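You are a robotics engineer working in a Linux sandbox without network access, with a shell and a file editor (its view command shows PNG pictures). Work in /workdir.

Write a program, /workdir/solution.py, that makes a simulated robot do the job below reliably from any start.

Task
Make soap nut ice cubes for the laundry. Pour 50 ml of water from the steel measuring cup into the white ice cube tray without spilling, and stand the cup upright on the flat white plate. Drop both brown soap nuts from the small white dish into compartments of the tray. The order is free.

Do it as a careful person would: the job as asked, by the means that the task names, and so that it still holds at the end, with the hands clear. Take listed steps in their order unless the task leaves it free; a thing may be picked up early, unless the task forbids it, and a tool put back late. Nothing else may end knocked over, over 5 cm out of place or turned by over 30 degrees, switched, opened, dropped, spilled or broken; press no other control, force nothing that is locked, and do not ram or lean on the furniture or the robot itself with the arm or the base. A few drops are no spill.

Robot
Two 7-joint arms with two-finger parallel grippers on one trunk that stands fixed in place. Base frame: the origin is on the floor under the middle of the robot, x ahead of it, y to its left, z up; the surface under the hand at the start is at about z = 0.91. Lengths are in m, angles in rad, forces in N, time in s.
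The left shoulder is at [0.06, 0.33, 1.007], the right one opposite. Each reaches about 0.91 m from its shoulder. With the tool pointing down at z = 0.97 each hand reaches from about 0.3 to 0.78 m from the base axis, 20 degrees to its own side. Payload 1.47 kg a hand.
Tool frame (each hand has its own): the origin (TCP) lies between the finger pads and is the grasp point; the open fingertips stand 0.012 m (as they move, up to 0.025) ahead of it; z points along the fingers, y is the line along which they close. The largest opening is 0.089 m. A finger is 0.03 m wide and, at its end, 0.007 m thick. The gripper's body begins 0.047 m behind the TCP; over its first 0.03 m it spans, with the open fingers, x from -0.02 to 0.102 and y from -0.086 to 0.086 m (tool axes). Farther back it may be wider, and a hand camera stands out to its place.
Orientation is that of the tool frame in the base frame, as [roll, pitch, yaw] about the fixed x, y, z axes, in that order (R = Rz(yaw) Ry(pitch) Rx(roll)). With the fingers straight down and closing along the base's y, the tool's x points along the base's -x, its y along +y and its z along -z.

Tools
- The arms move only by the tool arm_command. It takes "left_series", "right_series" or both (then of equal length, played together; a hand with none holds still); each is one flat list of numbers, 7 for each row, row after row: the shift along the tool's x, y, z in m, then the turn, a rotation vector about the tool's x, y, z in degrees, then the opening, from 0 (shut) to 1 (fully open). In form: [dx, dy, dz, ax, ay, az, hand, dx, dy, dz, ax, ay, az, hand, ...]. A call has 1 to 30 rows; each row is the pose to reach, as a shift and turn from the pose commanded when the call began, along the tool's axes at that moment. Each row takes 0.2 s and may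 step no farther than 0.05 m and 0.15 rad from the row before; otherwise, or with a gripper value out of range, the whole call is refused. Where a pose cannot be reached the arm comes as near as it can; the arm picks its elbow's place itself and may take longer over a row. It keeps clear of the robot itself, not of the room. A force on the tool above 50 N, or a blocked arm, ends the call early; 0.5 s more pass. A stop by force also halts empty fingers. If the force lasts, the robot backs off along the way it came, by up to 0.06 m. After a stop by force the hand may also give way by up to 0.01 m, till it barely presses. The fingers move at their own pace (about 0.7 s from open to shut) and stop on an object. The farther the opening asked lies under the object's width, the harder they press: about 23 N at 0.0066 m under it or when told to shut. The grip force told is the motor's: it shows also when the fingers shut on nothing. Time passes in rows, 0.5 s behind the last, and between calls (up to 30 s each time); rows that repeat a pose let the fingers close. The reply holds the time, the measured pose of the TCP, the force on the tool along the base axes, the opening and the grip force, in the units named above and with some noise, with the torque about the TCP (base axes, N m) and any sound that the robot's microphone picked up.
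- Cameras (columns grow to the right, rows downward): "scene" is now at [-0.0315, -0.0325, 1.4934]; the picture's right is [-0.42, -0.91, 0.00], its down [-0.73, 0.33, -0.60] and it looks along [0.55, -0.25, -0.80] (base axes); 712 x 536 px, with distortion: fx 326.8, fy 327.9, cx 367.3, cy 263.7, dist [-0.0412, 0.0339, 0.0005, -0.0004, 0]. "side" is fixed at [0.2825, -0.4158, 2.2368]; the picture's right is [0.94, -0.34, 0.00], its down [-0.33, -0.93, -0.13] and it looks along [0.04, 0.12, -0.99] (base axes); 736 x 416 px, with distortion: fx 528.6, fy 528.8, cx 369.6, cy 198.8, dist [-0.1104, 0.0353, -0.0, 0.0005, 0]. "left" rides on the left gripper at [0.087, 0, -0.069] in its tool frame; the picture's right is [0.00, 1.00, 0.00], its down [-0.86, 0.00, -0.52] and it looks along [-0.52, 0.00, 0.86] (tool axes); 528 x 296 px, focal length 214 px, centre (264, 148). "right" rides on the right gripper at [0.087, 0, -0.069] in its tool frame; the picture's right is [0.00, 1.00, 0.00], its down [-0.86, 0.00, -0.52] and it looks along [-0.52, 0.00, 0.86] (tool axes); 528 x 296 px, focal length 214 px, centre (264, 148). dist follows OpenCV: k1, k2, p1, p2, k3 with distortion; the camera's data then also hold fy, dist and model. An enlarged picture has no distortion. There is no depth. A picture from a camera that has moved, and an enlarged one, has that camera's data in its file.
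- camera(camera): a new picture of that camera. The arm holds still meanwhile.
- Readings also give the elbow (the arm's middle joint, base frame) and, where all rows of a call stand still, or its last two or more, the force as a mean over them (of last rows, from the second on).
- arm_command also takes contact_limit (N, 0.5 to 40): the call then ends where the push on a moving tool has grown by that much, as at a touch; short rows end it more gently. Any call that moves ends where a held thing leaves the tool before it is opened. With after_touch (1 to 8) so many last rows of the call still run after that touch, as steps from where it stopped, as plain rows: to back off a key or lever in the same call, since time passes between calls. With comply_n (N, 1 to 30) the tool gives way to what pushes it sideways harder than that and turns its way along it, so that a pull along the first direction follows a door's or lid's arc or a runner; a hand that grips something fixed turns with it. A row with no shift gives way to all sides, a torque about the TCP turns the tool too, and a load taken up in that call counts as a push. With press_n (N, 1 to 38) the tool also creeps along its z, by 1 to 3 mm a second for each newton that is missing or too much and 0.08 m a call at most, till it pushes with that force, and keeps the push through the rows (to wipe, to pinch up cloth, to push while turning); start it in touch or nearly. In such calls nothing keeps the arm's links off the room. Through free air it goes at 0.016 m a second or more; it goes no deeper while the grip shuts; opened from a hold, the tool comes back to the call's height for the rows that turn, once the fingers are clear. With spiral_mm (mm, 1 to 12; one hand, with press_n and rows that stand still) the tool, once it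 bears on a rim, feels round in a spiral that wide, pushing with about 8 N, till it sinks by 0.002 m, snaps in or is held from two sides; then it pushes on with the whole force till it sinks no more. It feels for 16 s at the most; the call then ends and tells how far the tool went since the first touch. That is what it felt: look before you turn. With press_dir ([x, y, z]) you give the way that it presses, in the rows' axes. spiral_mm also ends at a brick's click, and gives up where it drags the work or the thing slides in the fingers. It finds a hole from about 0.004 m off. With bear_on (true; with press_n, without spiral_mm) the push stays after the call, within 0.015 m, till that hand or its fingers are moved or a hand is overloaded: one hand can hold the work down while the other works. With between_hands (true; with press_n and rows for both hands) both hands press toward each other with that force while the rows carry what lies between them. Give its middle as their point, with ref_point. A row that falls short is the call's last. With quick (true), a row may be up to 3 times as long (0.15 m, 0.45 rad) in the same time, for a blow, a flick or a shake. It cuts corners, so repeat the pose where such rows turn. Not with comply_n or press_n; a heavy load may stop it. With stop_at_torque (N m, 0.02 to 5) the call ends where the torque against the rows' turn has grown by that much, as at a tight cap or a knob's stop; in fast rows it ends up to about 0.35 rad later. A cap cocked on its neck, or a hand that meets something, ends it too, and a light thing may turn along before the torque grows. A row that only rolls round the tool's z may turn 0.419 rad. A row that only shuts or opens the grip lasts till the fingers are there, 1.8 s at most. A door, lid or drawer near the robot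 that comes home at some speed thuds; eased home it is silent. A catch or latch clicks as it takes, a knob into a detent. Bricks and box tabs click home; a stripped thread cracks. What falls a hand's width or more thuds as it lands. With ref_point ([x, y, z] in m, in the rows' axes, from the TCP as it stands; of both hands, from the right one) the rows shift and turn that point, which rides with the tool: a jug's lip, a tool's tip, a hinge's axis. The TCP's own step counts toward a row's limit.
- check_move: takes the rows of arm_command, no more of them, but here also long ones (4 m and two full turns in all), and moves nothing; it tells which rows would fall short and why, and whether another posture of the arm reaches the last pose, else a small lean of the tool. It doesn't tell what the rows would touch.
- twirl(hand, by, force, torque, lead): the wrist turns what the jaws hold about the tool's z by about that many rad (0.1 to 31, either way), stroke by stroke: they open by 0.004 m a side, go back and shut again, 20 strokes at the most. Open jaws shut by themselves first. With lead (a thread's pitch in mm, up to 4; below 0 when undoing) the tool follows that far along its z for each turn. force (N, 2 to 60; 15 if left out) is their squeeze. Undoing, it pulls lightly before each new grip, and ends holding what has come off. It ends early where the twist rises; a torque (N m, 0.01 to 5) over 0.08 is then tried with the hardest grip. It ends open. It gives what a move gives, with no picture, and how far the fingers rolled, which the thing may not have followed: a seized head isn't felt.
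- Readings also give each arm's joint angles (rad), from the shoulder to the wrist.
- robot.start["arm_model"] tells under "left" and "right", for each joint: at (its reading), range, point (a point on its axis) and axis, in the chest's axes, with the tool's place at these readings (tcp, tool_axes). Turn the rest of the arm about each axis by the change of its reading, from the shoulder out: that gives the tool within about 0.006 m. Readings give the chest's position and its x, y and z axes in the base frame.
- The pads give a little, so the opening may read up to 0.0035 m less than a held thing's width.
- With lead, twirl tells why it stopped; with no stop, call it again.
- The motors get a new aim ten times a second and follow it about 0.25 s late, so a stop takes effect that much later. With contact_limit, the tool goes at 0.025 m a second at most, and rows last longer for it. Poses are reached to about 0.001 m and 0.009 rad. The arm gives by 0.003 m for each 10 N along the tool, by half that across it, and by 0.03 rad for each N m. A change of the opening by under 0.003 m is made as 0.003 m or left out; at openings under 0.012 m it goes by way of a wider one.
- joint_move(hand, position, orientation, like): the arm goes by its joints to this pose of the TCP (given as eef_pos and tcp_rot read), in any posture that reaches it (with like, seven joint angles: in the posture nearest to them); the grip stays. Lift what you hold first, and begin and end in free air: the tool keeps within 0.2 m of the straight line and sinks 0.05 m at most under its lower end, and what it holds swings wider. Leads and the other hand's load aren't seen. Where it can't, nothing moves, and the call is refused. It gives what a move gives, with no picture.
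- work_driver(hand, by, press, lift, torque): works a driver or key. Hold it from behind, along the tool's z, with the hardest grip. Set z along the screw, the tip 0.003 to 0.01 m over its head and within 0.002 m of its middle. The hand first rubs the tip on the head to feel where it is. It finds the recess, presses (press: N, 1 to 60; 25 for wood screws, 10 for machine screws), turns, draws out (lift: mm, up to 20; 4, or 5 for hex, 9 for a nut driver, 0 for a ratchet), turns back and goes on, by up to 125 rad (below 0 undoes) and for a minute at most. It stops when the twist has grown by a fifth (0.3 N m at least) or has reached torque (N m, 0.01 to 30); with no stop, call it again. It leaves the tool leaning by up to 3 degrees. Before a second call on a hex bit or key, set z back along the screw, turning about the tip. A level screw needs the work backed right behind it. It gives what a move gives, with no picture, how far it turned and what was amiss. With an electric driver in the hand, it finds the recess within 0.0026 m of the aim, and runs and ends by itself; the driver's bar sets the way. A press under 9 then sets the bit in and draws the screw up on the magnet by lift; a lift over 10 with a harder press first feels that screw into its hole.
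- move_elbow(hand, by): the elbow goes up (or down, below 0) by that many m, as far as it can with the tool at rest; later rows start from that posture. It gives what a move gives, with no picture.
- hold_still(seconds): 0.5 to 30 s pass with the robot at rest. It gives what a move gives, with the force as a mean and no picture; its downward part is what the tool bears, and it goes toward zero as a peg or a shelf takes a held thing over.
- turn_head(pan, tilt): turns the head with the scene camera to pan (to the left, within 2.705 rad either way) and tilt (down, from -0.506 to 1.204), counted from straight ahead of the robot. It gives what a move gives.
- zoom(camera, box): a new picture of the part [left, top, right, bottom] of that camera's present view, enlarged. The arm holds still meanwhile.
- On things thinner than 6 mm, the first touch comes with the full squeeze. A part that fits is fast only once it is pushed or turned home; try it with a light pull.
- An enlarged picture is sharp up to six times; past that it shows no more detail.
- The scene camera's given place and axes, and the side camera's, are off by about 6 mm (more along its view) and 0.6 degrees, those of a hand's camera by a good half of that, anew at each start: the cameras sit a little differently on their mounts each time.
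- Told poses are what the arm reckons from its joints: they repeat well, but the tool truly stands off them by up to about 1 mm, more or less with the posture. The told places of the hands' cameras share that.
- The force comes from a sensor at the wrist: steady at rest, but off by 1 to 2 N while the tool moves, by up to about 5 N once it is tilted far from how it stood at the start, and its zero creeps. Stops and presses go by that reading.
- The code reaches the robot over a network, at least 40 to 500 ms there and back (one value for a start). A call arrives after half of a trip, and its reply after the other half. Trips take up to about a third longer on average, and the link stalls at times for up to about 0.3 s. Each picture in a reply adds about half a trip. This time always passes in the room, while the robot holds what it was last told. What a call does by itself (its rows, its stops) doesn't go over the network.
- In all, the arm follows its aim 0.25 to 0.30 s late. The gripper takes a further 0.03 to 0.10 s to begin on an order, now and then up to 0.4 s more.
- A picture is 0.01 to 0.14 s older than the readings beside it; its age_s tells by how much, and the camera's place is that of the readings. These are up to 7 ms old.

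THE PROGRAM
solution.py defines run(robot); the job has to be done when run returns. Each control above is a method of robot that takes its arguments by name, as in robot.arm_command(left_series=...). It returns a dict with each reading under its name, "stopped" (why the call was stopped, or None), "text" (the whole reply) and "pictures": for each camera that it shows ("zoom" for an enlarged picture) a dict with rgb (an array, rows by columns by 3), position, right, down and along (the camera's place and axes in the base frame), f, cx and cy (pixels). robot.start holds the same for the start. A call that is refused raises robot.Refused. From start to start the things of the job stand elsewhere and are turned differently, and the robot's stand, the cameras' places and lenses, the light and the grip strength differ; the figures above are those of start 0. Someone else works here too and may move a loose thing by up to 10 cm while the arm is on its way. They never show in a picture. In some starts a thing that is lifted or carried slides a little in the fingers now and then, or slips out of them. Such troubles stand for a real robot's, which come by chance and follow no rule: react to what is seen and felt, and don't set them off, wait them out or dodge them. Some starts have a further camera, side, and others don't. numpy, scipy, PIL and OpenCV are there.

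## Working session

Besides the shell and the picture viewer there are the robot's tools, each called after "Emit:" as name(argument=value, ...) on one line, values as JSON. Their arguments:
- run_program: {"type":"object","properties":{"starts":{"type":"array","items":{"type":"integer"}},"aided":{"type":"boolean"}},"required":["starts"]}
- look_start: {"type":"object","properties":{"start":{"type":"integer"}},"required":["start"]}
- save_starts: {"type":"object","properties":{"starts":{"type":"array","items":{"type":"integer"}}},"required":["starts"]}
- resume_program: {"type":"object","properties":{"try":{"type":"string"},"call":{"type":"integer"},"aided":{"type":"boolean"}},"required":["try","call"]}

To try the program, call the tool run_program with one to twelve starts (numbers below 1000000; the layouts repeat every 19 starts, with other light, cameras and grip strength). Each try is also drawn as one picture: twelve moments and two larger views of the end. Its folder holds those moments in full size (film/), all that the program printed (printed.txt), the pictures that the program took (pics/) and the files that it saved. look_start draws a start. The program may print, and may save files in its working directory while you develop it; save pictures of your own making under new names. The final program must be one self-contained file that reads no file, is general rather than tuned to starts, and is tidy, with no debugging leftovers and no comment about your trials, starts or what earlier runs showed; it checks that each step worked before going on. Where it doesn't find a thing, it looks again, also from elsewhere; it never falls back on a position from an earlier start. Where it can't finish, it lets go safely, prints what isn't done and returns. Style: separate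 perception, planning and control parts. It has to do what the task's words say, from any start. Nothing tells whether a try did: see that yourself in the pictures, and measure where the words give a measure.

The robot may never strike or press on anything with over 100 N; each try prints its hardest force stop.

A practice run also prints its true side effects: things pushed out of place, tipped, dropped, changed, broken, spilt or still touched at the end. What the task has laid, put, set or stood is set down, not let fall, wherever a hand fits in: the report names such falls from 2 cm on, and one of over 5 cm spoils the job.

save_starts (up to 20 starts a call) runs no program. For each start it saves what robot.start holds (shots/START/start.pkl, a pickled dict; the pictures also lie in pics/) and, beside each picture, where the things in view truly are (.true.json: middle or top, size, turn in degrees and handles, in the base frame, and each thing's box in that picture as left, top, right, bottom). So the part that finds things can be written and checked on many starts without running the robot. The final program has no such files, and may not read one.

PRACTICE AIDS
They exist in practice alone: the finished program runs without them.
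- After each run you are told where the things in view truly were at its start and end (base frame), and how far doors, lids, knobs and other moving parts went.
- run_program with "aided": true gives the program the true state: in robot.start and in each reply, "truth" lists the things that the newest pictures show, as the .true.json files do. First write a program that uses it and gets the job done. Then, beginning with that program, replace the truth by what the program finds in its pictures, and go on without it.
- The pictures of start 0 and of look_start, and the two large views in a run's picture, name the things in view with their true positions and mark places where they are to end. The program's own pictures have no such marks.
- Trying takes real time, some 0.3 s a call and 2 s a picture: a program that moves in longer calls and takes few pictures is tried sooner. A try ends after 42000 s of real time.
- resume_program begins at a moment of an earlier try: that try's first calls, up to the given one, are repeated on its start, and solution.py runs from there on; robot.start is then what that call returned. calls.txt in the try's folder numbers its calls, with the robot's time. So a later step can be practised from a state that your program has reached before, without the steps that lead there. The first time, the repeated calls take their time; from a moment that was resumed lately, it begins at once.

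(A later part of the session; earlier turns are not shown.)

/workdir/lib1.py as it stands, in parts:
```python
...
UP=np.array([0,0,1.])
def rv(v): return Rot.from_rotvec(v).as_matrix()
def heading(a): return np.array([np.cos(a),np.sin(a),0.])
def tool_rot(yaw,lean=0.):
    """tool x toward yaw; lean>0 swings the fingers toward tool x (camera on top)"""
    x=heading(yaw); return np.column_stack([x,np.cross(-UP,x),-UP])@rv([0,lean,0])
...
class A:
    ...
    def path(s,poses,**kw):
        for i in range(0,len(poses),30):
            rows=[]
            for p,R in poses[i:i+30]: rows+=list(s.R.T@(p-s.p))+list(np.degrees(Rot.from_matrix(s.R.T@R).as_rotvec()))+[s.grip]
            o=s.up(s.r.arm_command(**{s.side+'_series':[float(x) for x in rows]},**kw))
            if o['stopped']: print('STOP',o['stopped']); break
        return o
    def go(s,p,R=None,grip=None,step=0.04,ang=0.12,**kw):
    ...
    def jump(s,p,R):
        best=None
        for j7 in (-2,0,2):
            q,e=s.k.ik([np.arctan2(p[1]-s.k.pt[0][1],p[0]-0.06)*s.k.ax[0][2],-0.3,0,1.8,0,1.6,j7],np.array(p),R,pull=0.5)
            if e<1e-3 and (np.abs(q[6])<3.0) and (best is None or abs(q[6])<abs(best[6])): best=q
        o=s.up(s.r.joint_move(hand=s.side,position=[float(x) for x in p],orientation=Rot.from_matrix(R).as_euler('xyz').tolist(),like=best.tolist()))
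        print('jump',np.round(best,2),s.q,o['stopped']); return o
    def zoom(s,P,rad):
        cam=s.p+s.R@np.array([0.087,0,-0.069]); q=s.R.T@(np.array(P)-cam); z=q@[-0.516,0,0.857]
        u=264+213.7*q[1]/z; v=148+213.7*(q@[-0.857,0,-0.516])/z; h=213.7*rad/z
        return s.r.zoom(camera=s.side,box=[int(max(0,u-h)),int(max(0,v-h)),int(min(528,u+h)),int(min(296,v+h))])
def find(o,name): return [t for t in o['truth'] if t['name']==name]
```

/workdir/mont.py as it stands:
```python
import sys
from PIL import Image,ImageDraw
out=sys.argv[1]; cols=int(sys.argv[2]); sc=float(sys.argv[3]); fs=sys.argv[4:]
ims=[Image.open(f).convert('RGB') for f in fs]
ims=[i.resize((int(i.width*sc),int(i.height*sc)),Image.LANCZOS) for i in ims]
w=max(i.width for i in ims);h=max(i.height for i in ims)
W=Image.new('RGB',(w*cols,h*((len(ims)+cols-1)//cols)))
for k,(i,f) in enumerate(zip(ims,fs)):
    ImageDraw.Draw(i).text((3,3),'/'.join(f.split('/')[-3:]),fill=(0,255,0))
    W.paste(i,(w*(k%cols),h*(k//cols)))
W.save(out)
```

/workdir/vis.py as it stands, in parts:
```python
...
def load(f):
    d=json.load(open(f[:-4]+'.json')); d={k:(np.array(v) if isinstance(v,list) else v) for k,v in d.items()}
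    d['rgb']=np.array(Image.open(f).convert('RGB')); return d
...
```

Emit:
run_program(starts=[9], aided=true)

```text
start 9: the program ran to its end; ended at 104 s after 53 calls; force stops 0; side effects: spilled 8 ml or g; something was spilt; picture: runs/004_start9/film.png
truly, at the start (base frame, m): measuring cup middle [0.342, -0.263, 0.936], turned -148.0 degrees; ice cube tray middle [0.375, 0.001, 0.926], turned 99.0 degrees; side plate middle [0.605, -0.235, 0.92], turned -90.0 degrees; soap nut middle [0.523, -0.058, 0.923], turned -99.0 degrees; soap nut middle [0.568, -0.075, 0.924], turned 156.0 degrees; whipping disc middle [0.547, 0.057, 0.942], turned to -0.0 degrees (shut 0.0, open 360.0); soap nut dish middle [0.536, -0.054, 0.925], turned -89.0 degrees; blender foot middle [0.624, 0.057, 0.941], turned -90.0 degrees
truly, at the end (base frame, m): measuring cup middle [0.597, -0.42, 0.954], turned 179.0 degrees; ice cube tray middle [0.375, 0.001, 0.926], turned 99.0 degrees; side plate middle [0.605, -0.235, 0.92], turned -90.0 degrees; soap nut middle [0.523, -0.058, 0.923], turned -99.0 degrees; soap nut middle [0.568, -0.075, 0.924], turned 156.0 degrees; kitchen scale tare button middle [0.55, -0.479, 0.929], slid to -0.0 (shut 0.0, open 0.002); kitchen scale middle [0.64, -0.43, 0.919], turned -94.0 degrees; kettle switch middle [0.802, -0.488, 0.948], turned to 0.0 degrees (shut 0.0, open 14.0); whipping disc middle [0.547, 0.057, 0.942], turned to -0.0 degrees (shut 0.0, open 360.0)
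truly, parts that move: whipping disc turns from 0 (shut) to 360 (open) degrees: -0 at the start, -0 to -0 on the way, -0 at the end; kitchen scale tare button slides from 0 (shut) to 2 (open) mm: -0 at the start, -0 to -0 on the way, -0 at the end; jar cupboard door turns from 0 (shut) to 108 (open) degrees: 0 at the start, 0 to 0 on the way, 0 at the end; kettle switch turns from 0 (shut) to 14 (open) degrees: 0 at the start, 0 to 0 on the way, 0 at the end; kettle lid turns from 0 (shut) to 82 (open) degrees: -0 at the start, -0 to -0 on the way, -0 at the end
.  0.]
STOP stopped in row 9 (right hand): the force on the tool changed by as much as was asked; the commanded pose now lies on the row's line, as far along as the tool got
go [ 0.6406 -0.4203  0.9655] q [ 0.36   0.122 -0.531  2.121  0.342  0.417 -0.429] dq pred [ 0.01 -0.02 -0.01 -0.01 -0.04  0.02  0.03]
go [ 0.6406 -0.4203  0.9655] q [ 0.36   0.122 -0.531  2.121  0.344  0.417 -0.429] dq pred [-0. -0. -0.  0.  0.  0. -0.]
go [ 0.6401 -0.4205  1.0449] q [ 0.37   0.019 -0.548  1.997  0.166  0.62  -0.283] dq pred [-0.02 -0.    0.02  0.   -0.   -0.    0.  ]
go [ 0.5411 -0.4208  1.0957] q [ 0.3   -0.38  -0.457  2.21  -0.117  0.761 -0.108] dq pred [-0.03  0.01  0.02 -0.    0.02 -0.   -0.02]
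go [0.3339 0.     1.0176] q [ 0.342 -0.471  0.651  2.402 -0.216  0.824  1.1  ] dq pred [ 0.   -0.01 -0.    0.    0.02  0.01 -0.02]
go [ 0.398  -0.4483  1.0985] q [-0.539 -0.546  0.648  2.367 -0.747  1.347  1.82 ] dq pred [ 0.02  0.   -0.01  0.   -0.    0.01  0.01]
go [ 0.3999 -0.5209  1.1001] q [-0.604 -0.539  0.503  2.414 -0.867  1.182  1.766] dq pred [ 0.   -0.   -0.    0.01 -0.   -0.01  0.  ]
STOP stopped in row 5 (right hand): the force on the tool changed by as much as was asked; the commanded pose now lies on the row's line, as far along as the tool got
go [ 0.4006 -0.5335  1.1002] q [-0.618 -0.531  0.48   2.416 -0.89   1.154  1.759] dq pred [ 0.11 -0.09  0.14  0.03  0.14  0.17  0.04]
time: 103.3
left_eef_pos: [0.3293, 0.3003, 1.2505]
left_tcp_rot: [3.141, 0.0, 3.141]
left_wrist_force: [-0.3, -0.2, 0.0]
left_wrist_torque: [0.04, -0.04, -0.01]
left_width: 0.0889
left_grip_force: 0.0
left_joint angles: [0.611, -0.515, -0.272, 1.644, -0.145, 1.991, -2.829]
left_elbow: [-0.014, 0.3991, 1.2871]
right_eef_pos: [0.4006, -0.5335, 1.1002]
right_tcp_rot: [-3.131, -1.049, -1.576]
right_wrist_force: [-0.5, 1.0, -1.0]
right_wrist_torque: [-0.11, -0.05, 0.02]
right_width: 0.0
right_grip_force: 20.8
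right_joint angles: [-0.618, -0.531, 0.48, 2.416, -0.89, 1.154, 1.759]
right_elbow: [-0.014, -0.2481, 1.2831]
right joints allow a turn about the tool's z of: [2.618, -4.887]
chest position: [-0.0001, 0.0002, 1.007]
chest axes: [[1.0, 0.0, 0.0], [0.0, 1.0, 0.0], [0.0, 0.0, 1.0]]
head pan, tilt: [-0.051, 0.937]
stopped in row 5 (right hand): the force on the tool changed by as much as was asked; the commanded pose now lies on the row's line, as far along as the tool got
go [ 0.3995 -0.5001  1.0989] q [-0.579 -0.543  0.543  2.405 -0.833  1.232  1.777] dq pred [ 0. -0.  0.  0. -0. -0. -0.]
```

```bash
cd /workdir; head -32 runs/004_start9/printed.txt; ls runs/004_start9/pics/*.png | xargs -n1 basename | tr '\n' ' '; python3 mont.py v/a.png 4 0.95 $(ls runs/004_start9/pics/*.png | grep -v 000_ | python3 -c "
import sys
from PIL import Image
print(' '.join(f for f in sys.stdin.read().split() if Image.open(f).size[0]==528))")
```

```text
go [0.3292 0.3    1.2506] q [ 0.611 -0.517 -0.274  1.644 -0.143  1.991 -2.831] dq pred [ 0.01 -0.   -0.    0.   -0.    0.    0.  ]
jump [ 0.29 -0.91 -0.09  2.53  0.12  1.03 -0.38] [ 0.272 -0.911 -0.075  2.529  0.129  1.026 -0.387] None
go [ 0.3779 -0.2399  1.0211] q [ 0.278 -0.93  -0.089  2.787  0.145  0.798 -0.428] dq pred [ 0.   -0.   -0.   -0.    0.    0.01  0.  ]
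go [ 0.3799 -0.24    0.9469] q [ 0.307 -0.845 -0.117  2.965  0.171  0.529 -0.48 ] dq pred [ 0.    0.01 -0.   -0.    0.   -0.   -0.  ]
go [ 0.3789 -0.2398  0.9474] q [ 0.305 -0.853 -0.113  2.969  0.169  0.532 -0.476] dq pred [-0. -0.  0.  0. -0. -0.  0.]
w 0.0777 27.8
F [-0.3, 1.08, 0.11] [-0.17, -0.04, -0.11] 0.0777 [([0.341, -0.263, 0.936], 0, -149.0)]
go [ 0.3784 -0.2407  1.0269] q [ 0.276 -0.935 -0.086  2.777  0.141  0.806 -0.426] dq pred [-0. -0. -0.  0. -0.  0.  0.]
F [0.05, 0.55, -1.29] [-0.09, -0.01, -0.06] 0.0777 [([0.341, -0.263, 1.015], 0, -149.0)]
go [ 0.3759 -0.0674  0.9901] q [ 0.927 -0.435 -0.393  2.494  0.393  0.805 -1.26 ] dq pred [-0.01  0.    0.01 -0.    0.01 -0.    0.  ]
F [-0.09, 0.27, -1.28] [-0.08, 0.02, -0.01] 0.0777 [([0.375, -0.112, 0.978], 0, -91.0)]
35 [([0.375, -0.112, 1.022], 35, -91.0)]
F [0.04, 0.02, -1.63] [0.03, 0.02, 0.01] 0.0777 [([0.375, -0.112, 1.022], 35, -91.0)]
42 [([0.375, -0.108, 1.027], 42, -91.0)]
F [-0.03, 0.09, -1.53] [0.02, -0.03, 0.02] 0.0777 [([0.375, -0.108, 1.027], 42, -91.0)]
46 [([0.375, -0.105, 1.031], 46, -91.0)]
F [-0.05, 0.12, -1.54] [0.0, -0.03, 0.01] 0.0777 [([0.375, -0.105, 1.031], 46, -91.0)]
50 [([0.374, -0.102, 1.033], 50, -91.0)]
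F [0.12, 0.13, -1.45] [0.0, -0.01, 0.0] 0.0777 [([0.374, -0.103, 1.033], 50, -91.0)]
54 [([0.375, -0.099, 1.035], 54, -91.0)]
F [0.06, -0.02, -1.29] [0.01, 0.0, 0.01] 0.0777 [([0.375, -0.099, 1.035], 54, -91.0)]
58 [([0.374, -0.094, 1.036], 58, -91.0)]
F [0.06, -0.02, -1.45] [0.03, -0.01, 0.0] 0.0777 [([0.374, -0.094, 1.036], 58, -91.0)]
62 [([0.375, -0.09, 1.039], 62, -91.0)]
F [0.08, -0.07, -1.48] [-0.01, -0.01, -0.01] 0.0777 [([0.375, -0.091, 1.039], 62, -91.0)]
F [0.0, 0.64, -0.61] [-0.1, 0.02, -0.01] 0.0777 [([0.375, -0.114, 0.978], 0, -91.0)]
go [ 0.6405 -0.4197  0.9875] q [ 0.375  0.087 -0.548  2.094  0.278  0.471 -0.372] dq pred [-0.03  0.    0.03  0.   -0.   -0.    0.01]
go [ 0.639  -0.4189  0.9775] q [ 0.37   0.098 -0.541  2.112  0.302  0.445 -0.393] dq pred [-0. -0.  0.  0. -0.  0.  0.]
STOP stopped in row 9 (right hand): the force on the tool changed by as much as was asked; the commanded pose now lies on the row's line, as far along as the tool got
go [ 0.6406 -0.4203  0.9655] q [ 0.36   0.122 -0.531  2.121  0.342  0.417 -0.429] dq pred [ 0.01 -0.02 -0.01 -0.01 -0.04  0.02  0.03]
go [ 0.6406 -0.4203  0.9655] q [ 0.36   0.122 -0.531  2.121  0.344  0.417 -0.429] dq pred [-0. -0. -0.  0.  0.  0. -0.]
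go [ 0.6401 -0.4205  1.0449] q [ 0.37   0.019 -0.548  1.997  0.166  0.62  -0.283] dq pred [-0.02 -0.    0.02  0.   -0.   -0.    0.  ]
000_left.png 000_right.png 000_scene.png 000_side.png 005_zoom.png 007_right.png 010_right.png 014_right.png 021_right.png 025_right.png 029_right.png 033_right.png 035_zoom.png 038_right.png 042_right.png 046_right.png 048_zoom.png 052_right.png 061_right.png 064_zoom.png 
```

View /workdir/v/a.png

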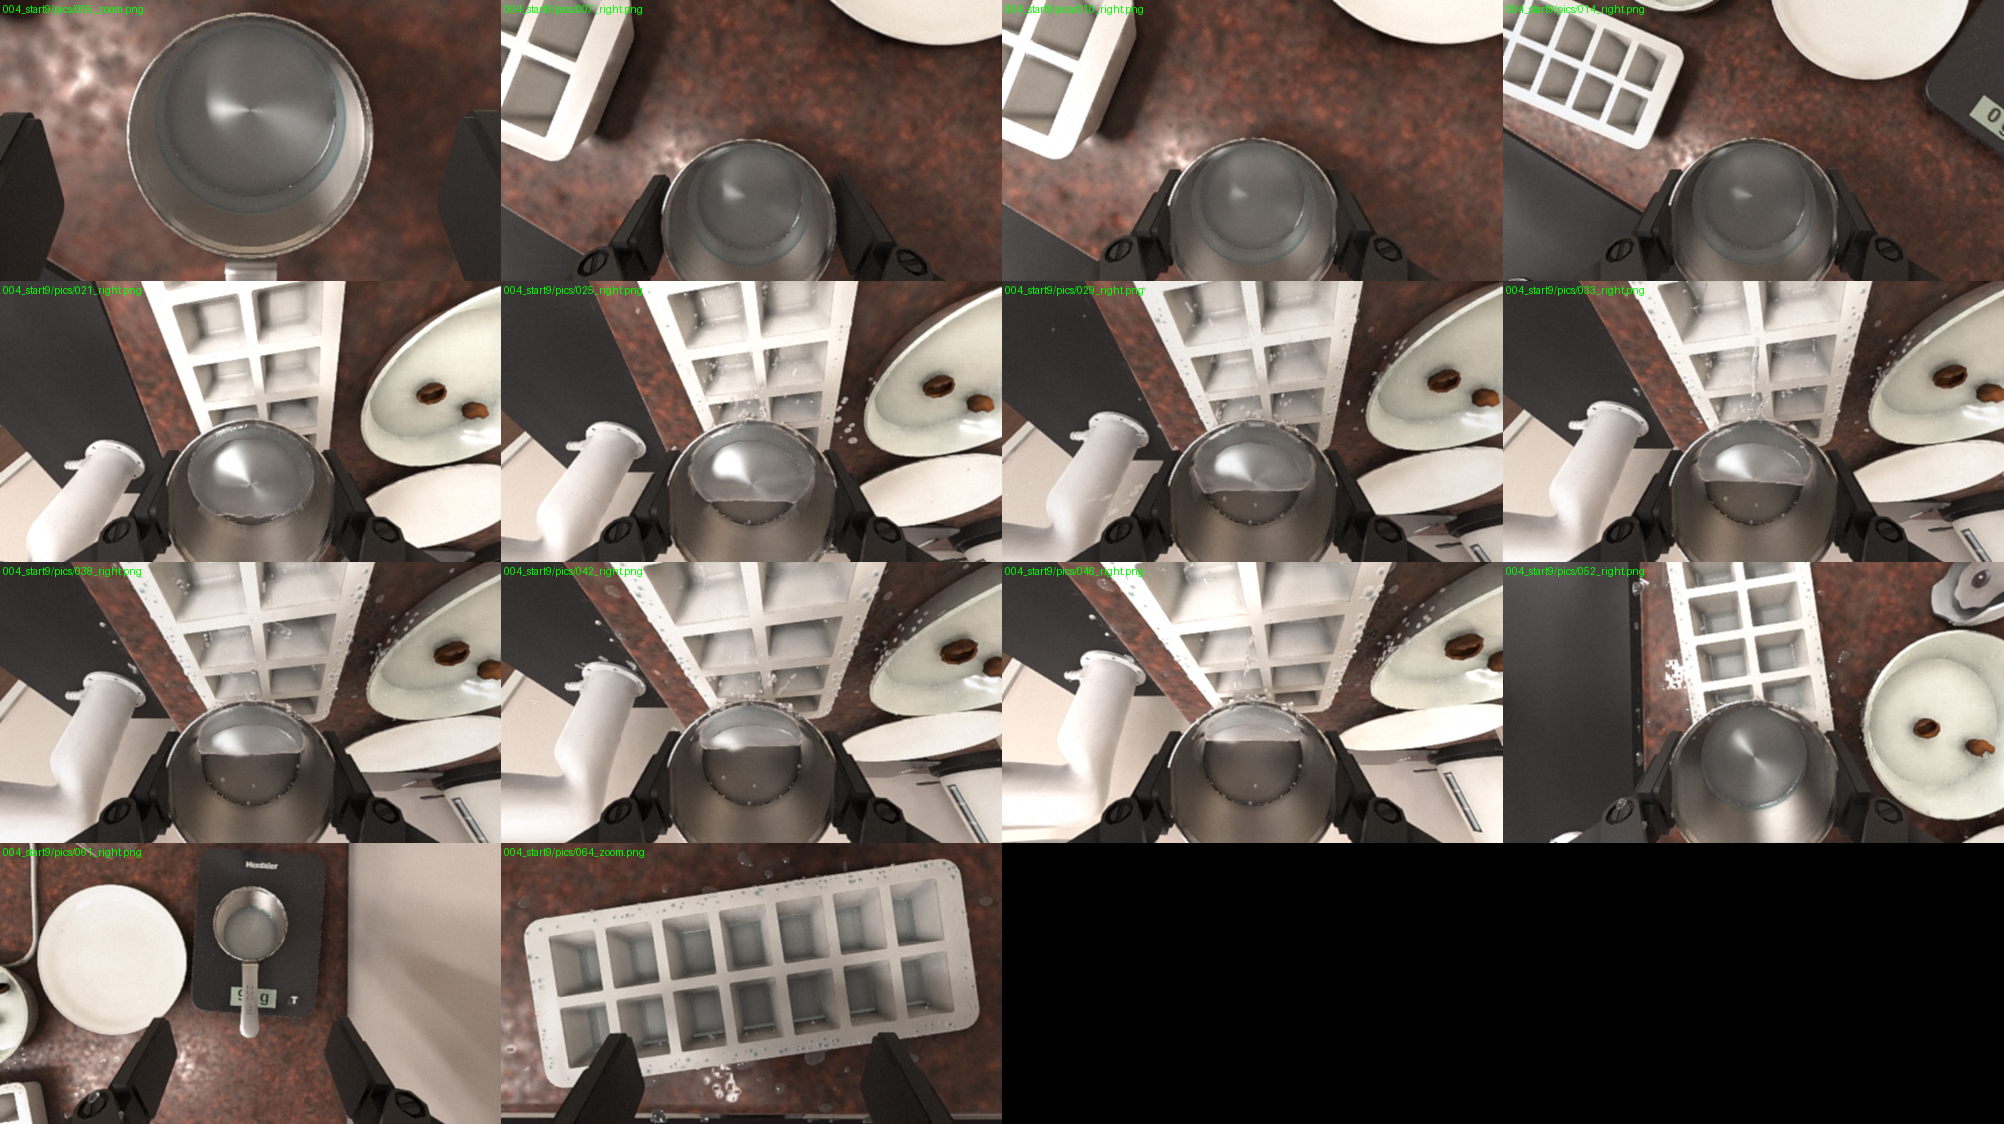

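```bash
cd /workdir; python3 - <<'E'
from PIL import Image
d='runs/004_start9/pics/'
W=Image.new('RGB',(1900,1130))
W.paste(Image.open(d+'035_zoom.png'),(0,0)); W.paste(Image.open(d+'048_zoom.png'),(720,0))
W.paste(Image.open(d+'025_right.png').crop((130,0,430,260)).resize((660,572),Image.LANCZOS),(0,550))
W.paste(Image.open(d+'033_right.png').crop((130,0,430,260)).resize((660,572),Image.LANCZOS),(660,550))
W.paste(Image.open(d+'052_right.png').crop((130,0,390,260)).resize((572,572),Image.LANCZOS),(1320,550))
W.save('v/a.png')
E
```

```text
(no output)
```

View /workdir/v/a.png

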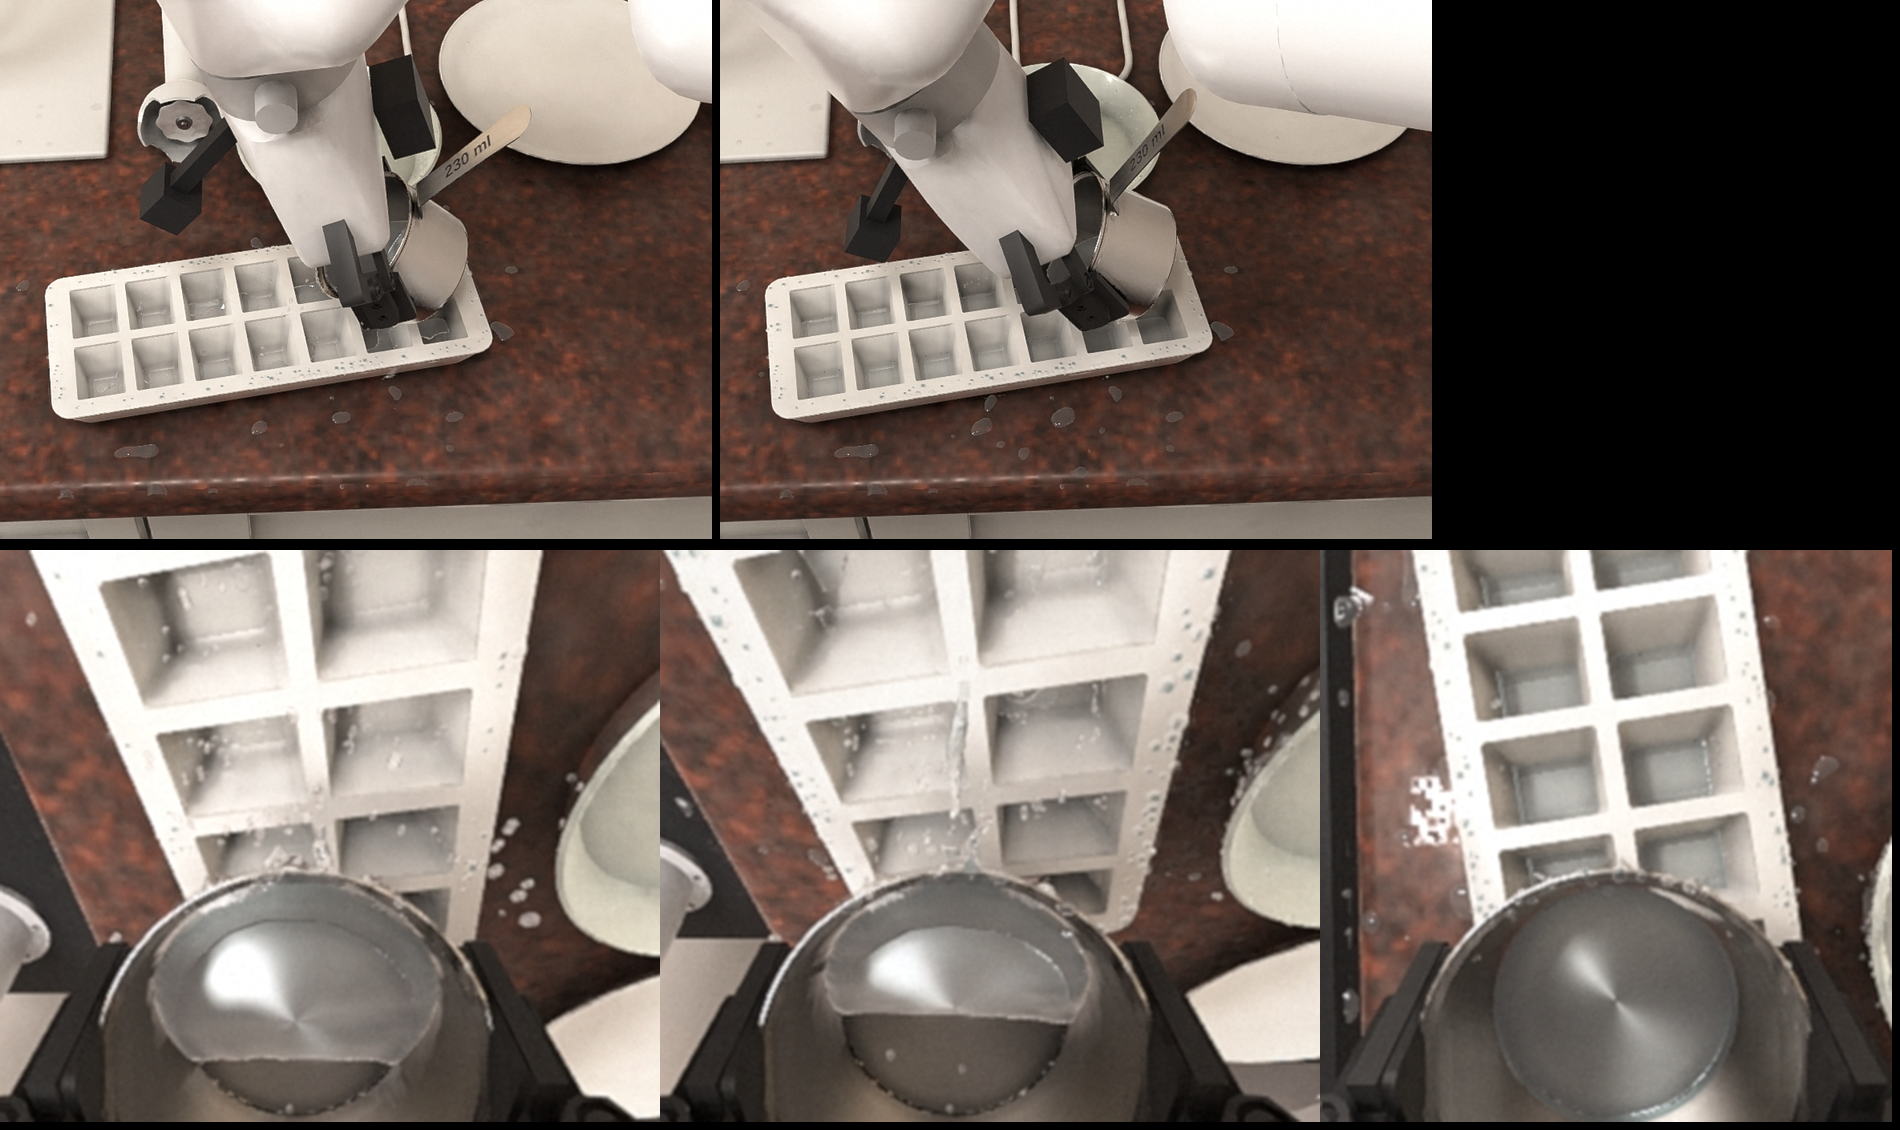

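```bash
cd /workdir; cat > exp2.py <<'E'
def run(robot):
    a=A(robot,'right'); l=A(robot,'left')
    l.go([0.33,0.3,1.25])
    cup=find(robot.start,'measuring cup')[0]; tray=find(robot.start,'ice cube tray')[0]; plate=find(robot.start,'side plate')[0]
    c=np.array(cup['centre']); y=np.radians(cup['yaw']); c=c-0.0435*heading(y); c[2]=0.961
    t=np.array(tray['centre']); sc=np.array(plate['centre'])+[0.035,-0.195,0]
    lean=np.radians(30); yaw=y+np.pi
    R=tool_rot(yaw,lean)
    a.jump(c+[0,0,0.06],R); a.zoom(c,0.045)
    g=c-[0,0,0.014]
    a.go(g,R,step=0.015); a.go(g,R); a.go(g,R,grip=0.)
    g=a.p.copy(); dz=g[2]-0.961
    a.go(g+[0,0,0.06],step=0.01)
    ty=np.radians(tray['yaw']%180)
    Ru=tool_rot(ty+TURN,lean); d=heading(ty+TURN)
    lip=t+heading(ty)*ALONG+heading(ty+np.pi/2)*ACROSS
    off=-0.039*d+dz*UP
    def pose(deg):
        th=np.radians(deg); T=rv(np.cross(UP,d)*th); h=0.051*np.cos(th)
        h=max(min(h,INSET/np.tan(max(th,.01))),h-0.032)+CLEAR
        return np.array([lip[0],lip[1],0.942+h])+T@off,T@Ru
    a.go(pose(0)[0]+[0,0,0.005],Ru,step=0.015,ang=0.06)
    a.path([pose(x) for x in np.linspace(0,28,10)[1:]])
    angs=np.arange(28,58.01,RATE)[1:]
    for part in np.array_split(angs,PARTS):
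        a.path([pose(x) for x in part]); robot.camera(camera='right')
    robot.hold_still(seconds=1)
    a.path([pose(x) for x in np.linspace(58,0,20)[1:]])
    a.go(a.p+[0,0,0.02])
    a.go(g+[0,0,0.06],R,step=0.02,ang=0.08); a.go(g+[0,0,0.001],step=0.01); a.go(a.p,grip=1.); a.go(c+[0,0,0.06],R); a.zoom(c,0.045)
    R=tool_rot(ty-np.pi/2,np.radians(31)); a.go(np.array([t[0],t[1],1.13])-R@[0.087,0,-0.069],R); robot.zoom(camera='right',box=[64,38,464,258])
E
cat > mk2.sh <<'E'
(sed "s/^        print('go'.*//; s/print('jump'.*; return o/return o/" lib1.py; echo "CLEAR=$1; RATE=$2; ALONG=$3; ACROSS=$4; TURN=$5; INSET=$6; PARTS=${7:-3}"; cat exp2.py) > solution.py
E
sh mk2.sh 0.003 0.25 0.0 0 0 1 4
```

```text
(no output)
```

Emit:
run_program(starts=[9], aided=true)

```text
start 9: the program ran to its end; ended at 65 s after 27 calls; force stops 0; side effects: spilled 8 ml or g; something was spilt; picture: runs/005_start9/film.png
truly, at the start (base frame, m): measuring cup middle [0.342, -0.263, 0.936], turned -148.0 degrees; ice cube tray middle [0.375, 0.001, 0.926], turned 99.0 degrees; side plate middle [0.605, -0.235, 0.92], turned -90.0 degrees; soap nut middle [0.523, -0.058, 0.923], turned -99.0 degrees; soap nut middle [0.568, -0.075, 0.924], turned 156.0 degrees; whipping disc middle [0.547, 0.057, 0.942], turned to -0.0 degrees (shut 0.0, open 360.0); soap nut dish middle [0.536, -0.054, 0.925], turned -89.0 degrees; blender foot middle [0.624, 0.057, 0.941], turned -90.0 degrees
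truly, at the end (base frame, m): measuring cup middle [0.344, -0.262, 0.936], turned -148.0 degrees; ice cube tray middle [0.375, 0.001, 0.926], turned 99.0 degrees; side plate middle [0.605, -0.235, 0.92], turned -90.0 degrees; soap nut middle [0.523, -0.058, 0.923], turned -99.0 degrees; soap nut middle [0.568, -0.075, 0.924], turned 156.0 degrees; soap nut dish middle [0.536, -0.054, 0.925], turned -89.0 degrees; whipping disc middle [0.547, 0.057, 0.942], turned to -0.0 degrees (shut 0.0, open 360.0); blender foot middle [0.624, 0.057, 0.941], turned -90.0 degrees
truly, parts that move: whipping disc turns from 0 (shut) to 360 (open) degrees: -0 at the start, -0 to -0 on the way, -0 at the end; kitchen scale tare button slides from 0 (shut) to 2 (open) mm: -0 at the start, -0 to -0 on the way, -0 at the end; jar cupboard door turns from 0 (shut) to 108 (open) degrees: 0 at the start, 0 to 0 on the way, 0 at the end
```

```bash
cd /workdir; sh mk2.sh 0.003 0.5 -0.105 0 0 0.03 2
```

```text
(no output)
```

Emit:
run_program(starts=[9], aided=true)

```text
start 9: the program ran to its end; ended at 50 s after 23 calls; force stops 0; side effects: spilled 12 ml or g; something was spilt; picture: runs/006_start9/film.png
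truly, at the start (base frame, m): measuring cup middle [0.342, -0.263, 0.936], turned -148.0 degrees; ice cube tray middle [0.375, 0.001, 0.926], turned 99.0 degrees; side plate middle [0.605, -0.235, 0.92], turned -90.0 degrees; soap nut middle [0.523, -0.058, 0.923], turned -99.0 degrees; soap nut middle [0.568, -0.075, 0.924], turned 156.0 degrees; whipping disc middle [0.547, 0.057, 0.942], turned to -0.0 degrees (shut 0.0, open 360.0); soap nut dish middle [0.536, -0.054, 0.925], turned -89.0 degrees; blender foot middle [0.624, 0.057, 0.941], turned -90.0 degrees
truly, at the end (base frame, m): measuring cup middle [0.341, -0.264, 0.936], turned -148.0 degrees; ice cube tray middle [0.375, 0.001, 0.926], turned 99.0 degrees; side plate middle [0.605, -0.235, 0.92], turned -90.0 degrees; soap nut middle [0.523, -0.058, 0.923], turned -99.0 degrees; soap nut middle [0.568, -0.075, 0.924], turned 156.0 degrees; soap nut dish middle [0.536, -0.054, 0.925], turned -89.0 degrees; whipping disc middle [0.547, 0.057, 0.942], turned to -0.0 degrees (shut 0.0, open 360.0); blender foot middle [0.624, 0.057, 0.941], turned -90.0 degrees
truly, parts that move: whipping disc turns from 0 (shut) to 360 (open) degrees: -0 at the start, -0 to -0 on the way, -0 at the end; kitchen scale tare button slides from 0 (shut) to 2 (open) mm: -0 at the start, -0 to -0 on the way, -0 at the end; jar cupboard door turns from 0 (shut) to 108 (open) degrees: 0 at the start, 0 to 0 on the way, 0 at the end
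```

```bash
cd /workdir; python3 mont.py v/a.png 4 0.95 $(ls runs/00[56]_start9/pics/*.png | grep -v 000_)
```

```text
(no output)
```

View /workdir/v/a.png

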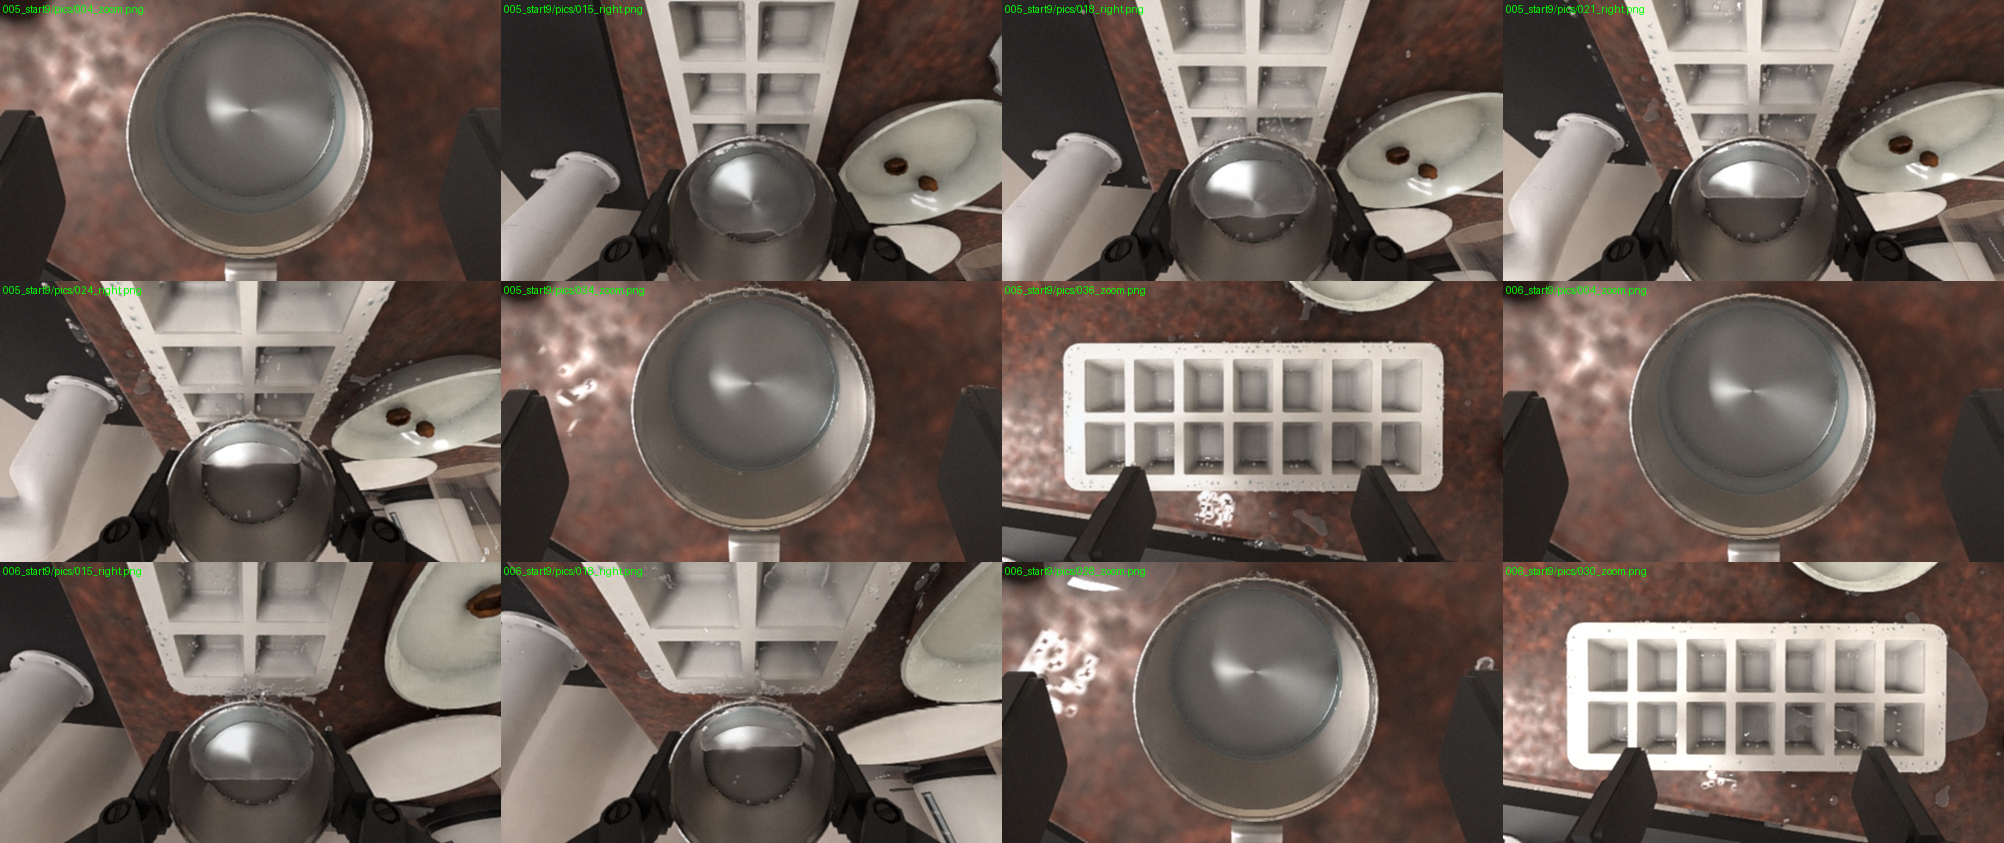

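Emit:
save_starts(starts=[28,47,66,85,104,123])

```text
shots/28: start.pkl, pics/000_scene.true.json, pics/000_right.true.json, pics/000_left.true.json, pics/000_side.true.json
shots/47: start.pkl, pics/000_scene.true.json, pics/000_right.true.json, pics/000_left.true.json, pics/000_side.true.json
shots/66: start.pkl, pics/000_scene.true.json, pics/000_right.true.json, pics/000_left.true.json, pics/000_side.true.json
shots/85: start.pkl, pics/000_scene.true.json, pics/000_right.true.json, pics/000_left.true.json, pics/000_side.true.json
shots/104: start.pkl, pics/000_scene.true.json, pics/000_right.true.json, pics/000_left.true.json, pics/000_side.true.json
shots/123: start.pkl, pics/000_scene.true.json, pics/000_right.true.json, pics/000_left.true.json, pics/000_side.true.json
```

```bash
cd /workdir; python3 - <<'E'
import pickle,json,glob
for i in (9,28,47,66,85,104,123):
    s=pickle.load(open(f'shots/{i}/start.pkl','rb'))
    th={t['name']:t for f in glob.glob(f'shots/{i}/pics/*.true.json') for t in json.load(open(f))['things']}
    print(i,s['pictures']['scene']['f'],list(s['pictures']),s['right_eef_pos'],[(th[n]['centre'],th[n]['yaw']) for n in ('measuring cup','ice cube tray','side plate')])
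E
```

```text
9 306.7 ['scene', 'right', 'left', 'side'] [0.3003, -0.251, 1.2482] [([0.342, -0.263, 0.936], -148.0), ([0.375, 0.001, 0.926], 99.0), ([0.605, -0.235, 0.92], -90.0)]
28 289.3 ['scene', 'right', 'left', 'side'] [0.3208, -0.2255, 1.2686] [([0.342, -0.263, 0.936], -148.0), ([0.375, 0.001, 0.926], 99.0), ([0.605, -0.235, 0.92], -90.0)]
47 303.5 ['scene', 'right', 'left', 'side'] [0.3383, -0.1962, 1.2237] [([0.341, -0.263, 0.936], -148.0), ([0.375, 0.001, 0.926], 99.0), ([0.605, -0.235, 0.92], -90.0)]
66 299.9 ['scene', 'right', 'left', 'side'] [0.3176, -0.2292, 1.2302] [([0.341, -0.263, 0.936], -148.0), ([0.375, 0.001, 0.926], 99.0), ([0.605, -0.235, 0.92], -90.0)]
85 339.6 ['scene', 'right', 'left', 'side'] [0.3369, -0.1995, 1.2666] [([0.342, -0.262, 0.936], -148.0), ([0.375, 0.001, 0.926], 99.0), ([0.605, -0.235, 0.92], -90.0)]
104 319.6 ['scene', 'right', 'left', 'side'] [0.3302, -0.2102, 1.1736] [([0.342, -0.263, 0.936], -148.0), ([0.375, 0.001, 0.926], 99.0), ([0.605, -0.235, 0.92], -90.0)]
123 271.6 ['scene', 'right', 'left', 'side'] [0.3242, -0.2196, 1.199] [([0.341, -0.263, 0.936], -148.0), ([0.375, 0.001, 0.926], 99.0), ([0.605, -0.235, 0.92], -90.0)]
```

```bash
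cd /workdir; cat > exp3.py <<'E'
def run(robot):
    V=VAR[STARTS[robot.start['pictures']['scene']['f']]]
    CLEAR,RATE,ALONG,ACROSS,TURN,INSET,END=V
    print(V)
    a=A(robot,'right'); l=A(robot,'left')
    l.go([0.33,0.3,1.25])
    cup=find(robot.start,'measuring cup')[0]; tray=find(robot.start,'ice cube tray')[0]
    c=np.array(cup['centre']); y=np.radians(cup['yaw']); c=c-0.0435*heading(y); c[2]=0.961
    t=np.array(tray['centre'])
    lean=np.radians(30); yaw=y+np.pi
    R=tool_rot(yaw,lean)
    a.jump(c+[0,0,0.06],R); a.zoom(c,0.045)
    g=c-[0,0,0.014]
    a.go(g,R,step=0.015); a.go(g,R); a.go(g,R,grip=0.)
    g=a.p.copy(); dz=g[2]-0.961
    a.go(g+[0,0,0.05],step=0.01)
    ty=np.radians(tray['yaw']%180)
    Ru=tool_rot(ty+np.radians(TURN),lean); d=heading(ty+np.radians(TURN))
    lip=t+heading(ty)*ALONG+heading(ty+np.pi/2)*ACROSS
    off=-0.039*d+dz*UP
    def pose(deg):
        th=np.radians(deg); T=rv(np.cross(UP,d)*th); h=0.051*np.cos(th)
        h=max(min(h,INSET/np.tan(max(th,.01))),h-0.032)+CLEAR
        return np.array([lip[0],lip[1],0.942+h])+T@off,T@Ru
    a.go(pose(0)[0]+[0,0,0.005],Ru,step=0.02,ang=0.08)
    angs=list(np.linspace(0,26,8)[1:])+list(np.linspace(26,END,int(round((END-26)/RATE))+1)[1:])
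    for i in range(0,len(angs),30):
        a.path([pose(x) for x in angs[i:i+30]],**({'quick':True} if RATE>8 else {}))
    for i in range(3): robot.zoom(camera='right',box=[130,60,400,230])
    robot.hold_still(seconds=0.5)
    robot.camera(camera='right')
    a.path([pose(x) for x in np.linspace(END,0,9)[1:]]+[(pose(0)[0]+[0,0,0.02*k],Ru) for k in range(1,6)])
    robot.camera(camera='right')
E
cat > mk3.sh <<'E'
(sed "s/^        print('go'.*//; s/print('jump'.*; return o/return o/" lib1.py; echo "STARTS={306.7:9,289.3:28,303.5:47,299.9:66,339.6:85,319.6:104,271.6:123}"; echo "VAR=$1"; cat exp3.py) > solution.py
E
sh mk3.sh "{9:(0.003,6,0,0,0,1,56),28:(0.003,2,0,0,0,1,56),47:(0.003,1.5,0,0.022,-90,0.03,56),66:(0.003,15,-0.03,0,0,1,58)}"
```

```text
(no output)
```

Emit:
run_program(starts=[9,28,47,66], aided=true)

```text
start 9: the program ran to its end; ended at 24 s after 16 calls; force stops 0; side effects: measuring cup is still touched; picture: runs/008_start9/film.png
truly, at the start (base frame, m): measuring cup middle [0.342, -0.263, 0.936], turned -148.0 degrees; ice cube tray middle [0.375, 0.001, 0.926], turned 99.0 degrees; side plate middle [0.605, -0.235, 0.92], turned -90.0 degrees; soap nut middle [0.523, -0.058, 0.923], turned -99.0 degrees; soap nut middle [0.568, -0.075, 0.924], turned 156.0 degrees; whipping disc middle [0.547, 0.057, 0.942], turned to -0.0 degrees (shut 0.0, open 360.0); soap nut dish middle [0.536, -0.054, 0.925], turned -89.0 degrees; blender foot middle [0.624, 0.057, 0.941], turned -90.0 degrees
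truly, at the end (base frame, m): measuring cup middle [0.388, -0.08, 1.069], turned -81.0 degrees; ice cube tray middle [0.375, 0.001, 0.926], turned 99.0 degrees; side plate middle [0.605, -0.235, 0.92], turned -90.0 degrees; soap nut middle [0.523, -0.058, 0.923], turned -99.0 degrees; soap nut middle [0.568, -0.075, 0.924], turned 156.0 degrees; soap nut dish middle [0.536, -0.054, 0.925], turned -89.0 degrees; whipping disc middle [0.547, 0.057, 0.942], turned to -0.0 degrees (shut 0.0, open 360.0); blender foot middle [0.624, 0.057, 0.941], turned -90.0 degrees
truly, parts that move: whipping disc turns from 0 (shut) to 360 (open) degrees: -0 at the start, -0 to -0 on the way, -0 at the end; kitchen scale tare button slides from 0 (shut) to 2 (open) mm: -0 at the start, -0 to -0 on the way, -0 at the end; jar cupboard door turns from 0 (shut) to 108 (open) degrees: 0 at the start, 0 to 0 on the way, 0 at the end
(0.003, 6, 0, 0, 0, 1, 56)

start 28: the program ran to its end; ended at 25 s after 16 calls; force stops 0; side effects: measuring cup is still touched; picture: runs/008_start28/film.png
truly, at the start (base frame, m): measuring cup middle [0.342, -0.263, 0.936], turned -148.0 degrees; ice cube tray middle [0.375, 0.001, 0.926], turned 99.0 degrees; side plate middle [0.605, -0.235, 0.92], turned -90.0 degrees; soap nut middle [0.523, -0.058, 0.923], turned -99.0 degrees; soap nut middle [0.568, -0.075, 0.924], turned 156.0 degrees; whipping disc middle [0.547, 0.057, 0.942], turned to -0.0 degrees (shut 0.0, open 360.0); soap nut dish middle [0.536, -0.054, 0.925], turned -89.0 degrees; blender foot middle [0.624, 0.057, 0.941], turned -90.0 degrees
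truly, at the end (base frame, m): measuring cup middle [0.388, -0.082, 1.072], turned -81.0 degrees; ice cube tray middle [0.375, 0.001, 0.926], turned 99.0 degrees; side plate middle [0.605, -0.235, 0.92], turned -90.0 degrees; soap nut middle [0.523, -0.058, 0.923], turned -99.0 degrees; soap nut middle [0.568, -0.075, 0.924], turned 156.0 degrees; soap nut dish middle [0.536, -0.054, 0.925], turned -89.0 degrees; whipping disc middle [0.547, 0.057, 0.942], turned to -0.0 degrees (shut 0.0, open 360.0); blender foot middle [0.624, 0.057, 0.941], turned -90.0 degrees
truly, parts that move: whipping disc turns from 0 (shut) to 360 (open) degrees: -0 at the start, -0 to -0 on the way, -0 at the end; kitchen scale tare button slides from 0 (shut) to 2 (open) mm: -0 at the start, -0 to -0 on the way, -0 at the end; jar cupboard door turns from 0 (shut) to 108 (open) degrees: 0 at the start, 0 to 0 on the way, 0 at the end
(0.003, 2, 0, 0, 0, 1, 56)

start 47: the program ran to its end; ended at 33 s after 16 calls; force stops 0; side effects: measuring cup is still touched; picture: runs/008_start47/film.png
truly, at the start (base frame, m): measuring cup middle [0.341, -0.263, 0.936], turned -148.0 degrees; ice cube tray middle [0.375, 0.001, 0.926], turned 99.0 degrees; side plate middle [0.605, -0.235, 0.92], turned -90.0 degrees; soap nut middle [0.523, -0.058, 0.923], turned -99.0 degrees; soap nut middle [0.568, -0.075, 0.924], turned 156.0 degrees; whipping disc middle [0.547, 0.057, 0.942], turned to -0.0 degrees (shut 0.0, open 360.0); soap nut dish middle [0.536, -0.054, 0.925], turned -89.0 degrees; blender foot middle [0.624, 0.057, 0.941], turned -90.0 degrees; glass bowl middle [0.685, 0.3, 0.97], turned -90.0 degrees
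truly, at the end (base frame, m): measuring cup middle [0.272, -0.015, 1.071], turned -171.0 degrees; ice cube tray middle [0.375, 0.001, 0.926], turned 99.0 degrees; side plate middle [0.605, -0.235, 0.92], turned -90.0 degrees; soap nut middle [0.523, -0.058, 0.923], turned -99.0 degrees; soap nut middle [0.568, -0.075, 0.924], turned 156.0 degrees; soap nut dish middle [0.536, -0.054, 0.925], turned -89.0 degrees; whipping disc middle [0.547, 0.057, 0.942], turned to -0.0 degrees (shut 0.0, open 360.0); blender foot middle [0.624, 0.057, 0.941], turned -90.0 degrees
truly, parts that move: whipping disc turns from 0 (shut) to 360 (open) degrees: -0 at the start, -0 to -0 on the way, -0 at the end; kitchen scale tare button slides from 0 (shut) to 2 (open) mm: -0 at the start, -0 to -0 on the way, -0 at the end; jar cupboard door turns from 0 (shut) to 108 (open) degrees: 0 at the start, 0 to 0 on the way, 0 at the end
(0.003, 1.5, 0, 0.022, -90, 0.03, 56)

start 66: the program ran to its end; ended at 25 s after 16 calls; force stops 0; side effects: measuring cup is still touched; picture: runs/008_start66/film.png
truly, at the start (base frame, m): measuring cup middle [0.341, -0.263, 0.936], turned -148.0 degrees; ice cube tray middle [0.375, 0.001, 0.926], turned 99.0 degrees; side plate middle [0.605, -0.235, 0.92], turned -90.0 degrees; soap nut middle [0.523, -0.058, 0.923], turned -99.0 degrees; soap nut middle [0.568, -0.075, 0.924], turned 156.0 degrees; whipping disc middle [0.547, 0.057, 0.942], turned to -0.0 degrees (shut 0.0, open 360.0); soap nut dish middle [0.536, -0.054, 0.925], turned -89.0 degrees; blender foot middle [0.624, 0.057, 0.941], turned -90.0 degrees; glass bowl middle [0.685, 0.3, 0.97], turned -90.0 degrees
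truly, at the end (base frame, m): measuring cup middle [0.393, -0.109, 1.072], turned -81.0 degrees; ice cube tray middle [0.375, 0.001, 0.926], turned 99.0 degrees; side plate middle [0.605, -0.235, 0.92], turned -90.0 degrees; soap nut middle [0.523, -0.058, 0.923], turned -99.0 degrees; soap nut middle [0.568, -0.075, 0.924], turned 156.0 degrees; soap nut dish middle [0.536, -0.054, 0.925], turned -89.0 degrees; whipping disc middle [0.547, 0.057, 0.942], turned to -0.0 degrees (shut 0.0, open 360.0); blender foot middle [0.624, 0.057, 0.941], turned -90.0 degrees
truly, parts that move: whipping disc turns from 0 (shut) to 360 (open) degrees: -0 at the start, -0 to -0 on the way, -0 at the end; kitchen scale tare button slides from 0 (shut) to 2 (open) mm: -0 at the start, -0 to -0 on the way, -0 at the end; jar cupboard door turns from 0 (shut) to 108 (open) degrees: 0 at the start, 0 to 0 on the way, 0 at the end
(0.003, 15, -0.03, 0, 0, 1, 58)
```

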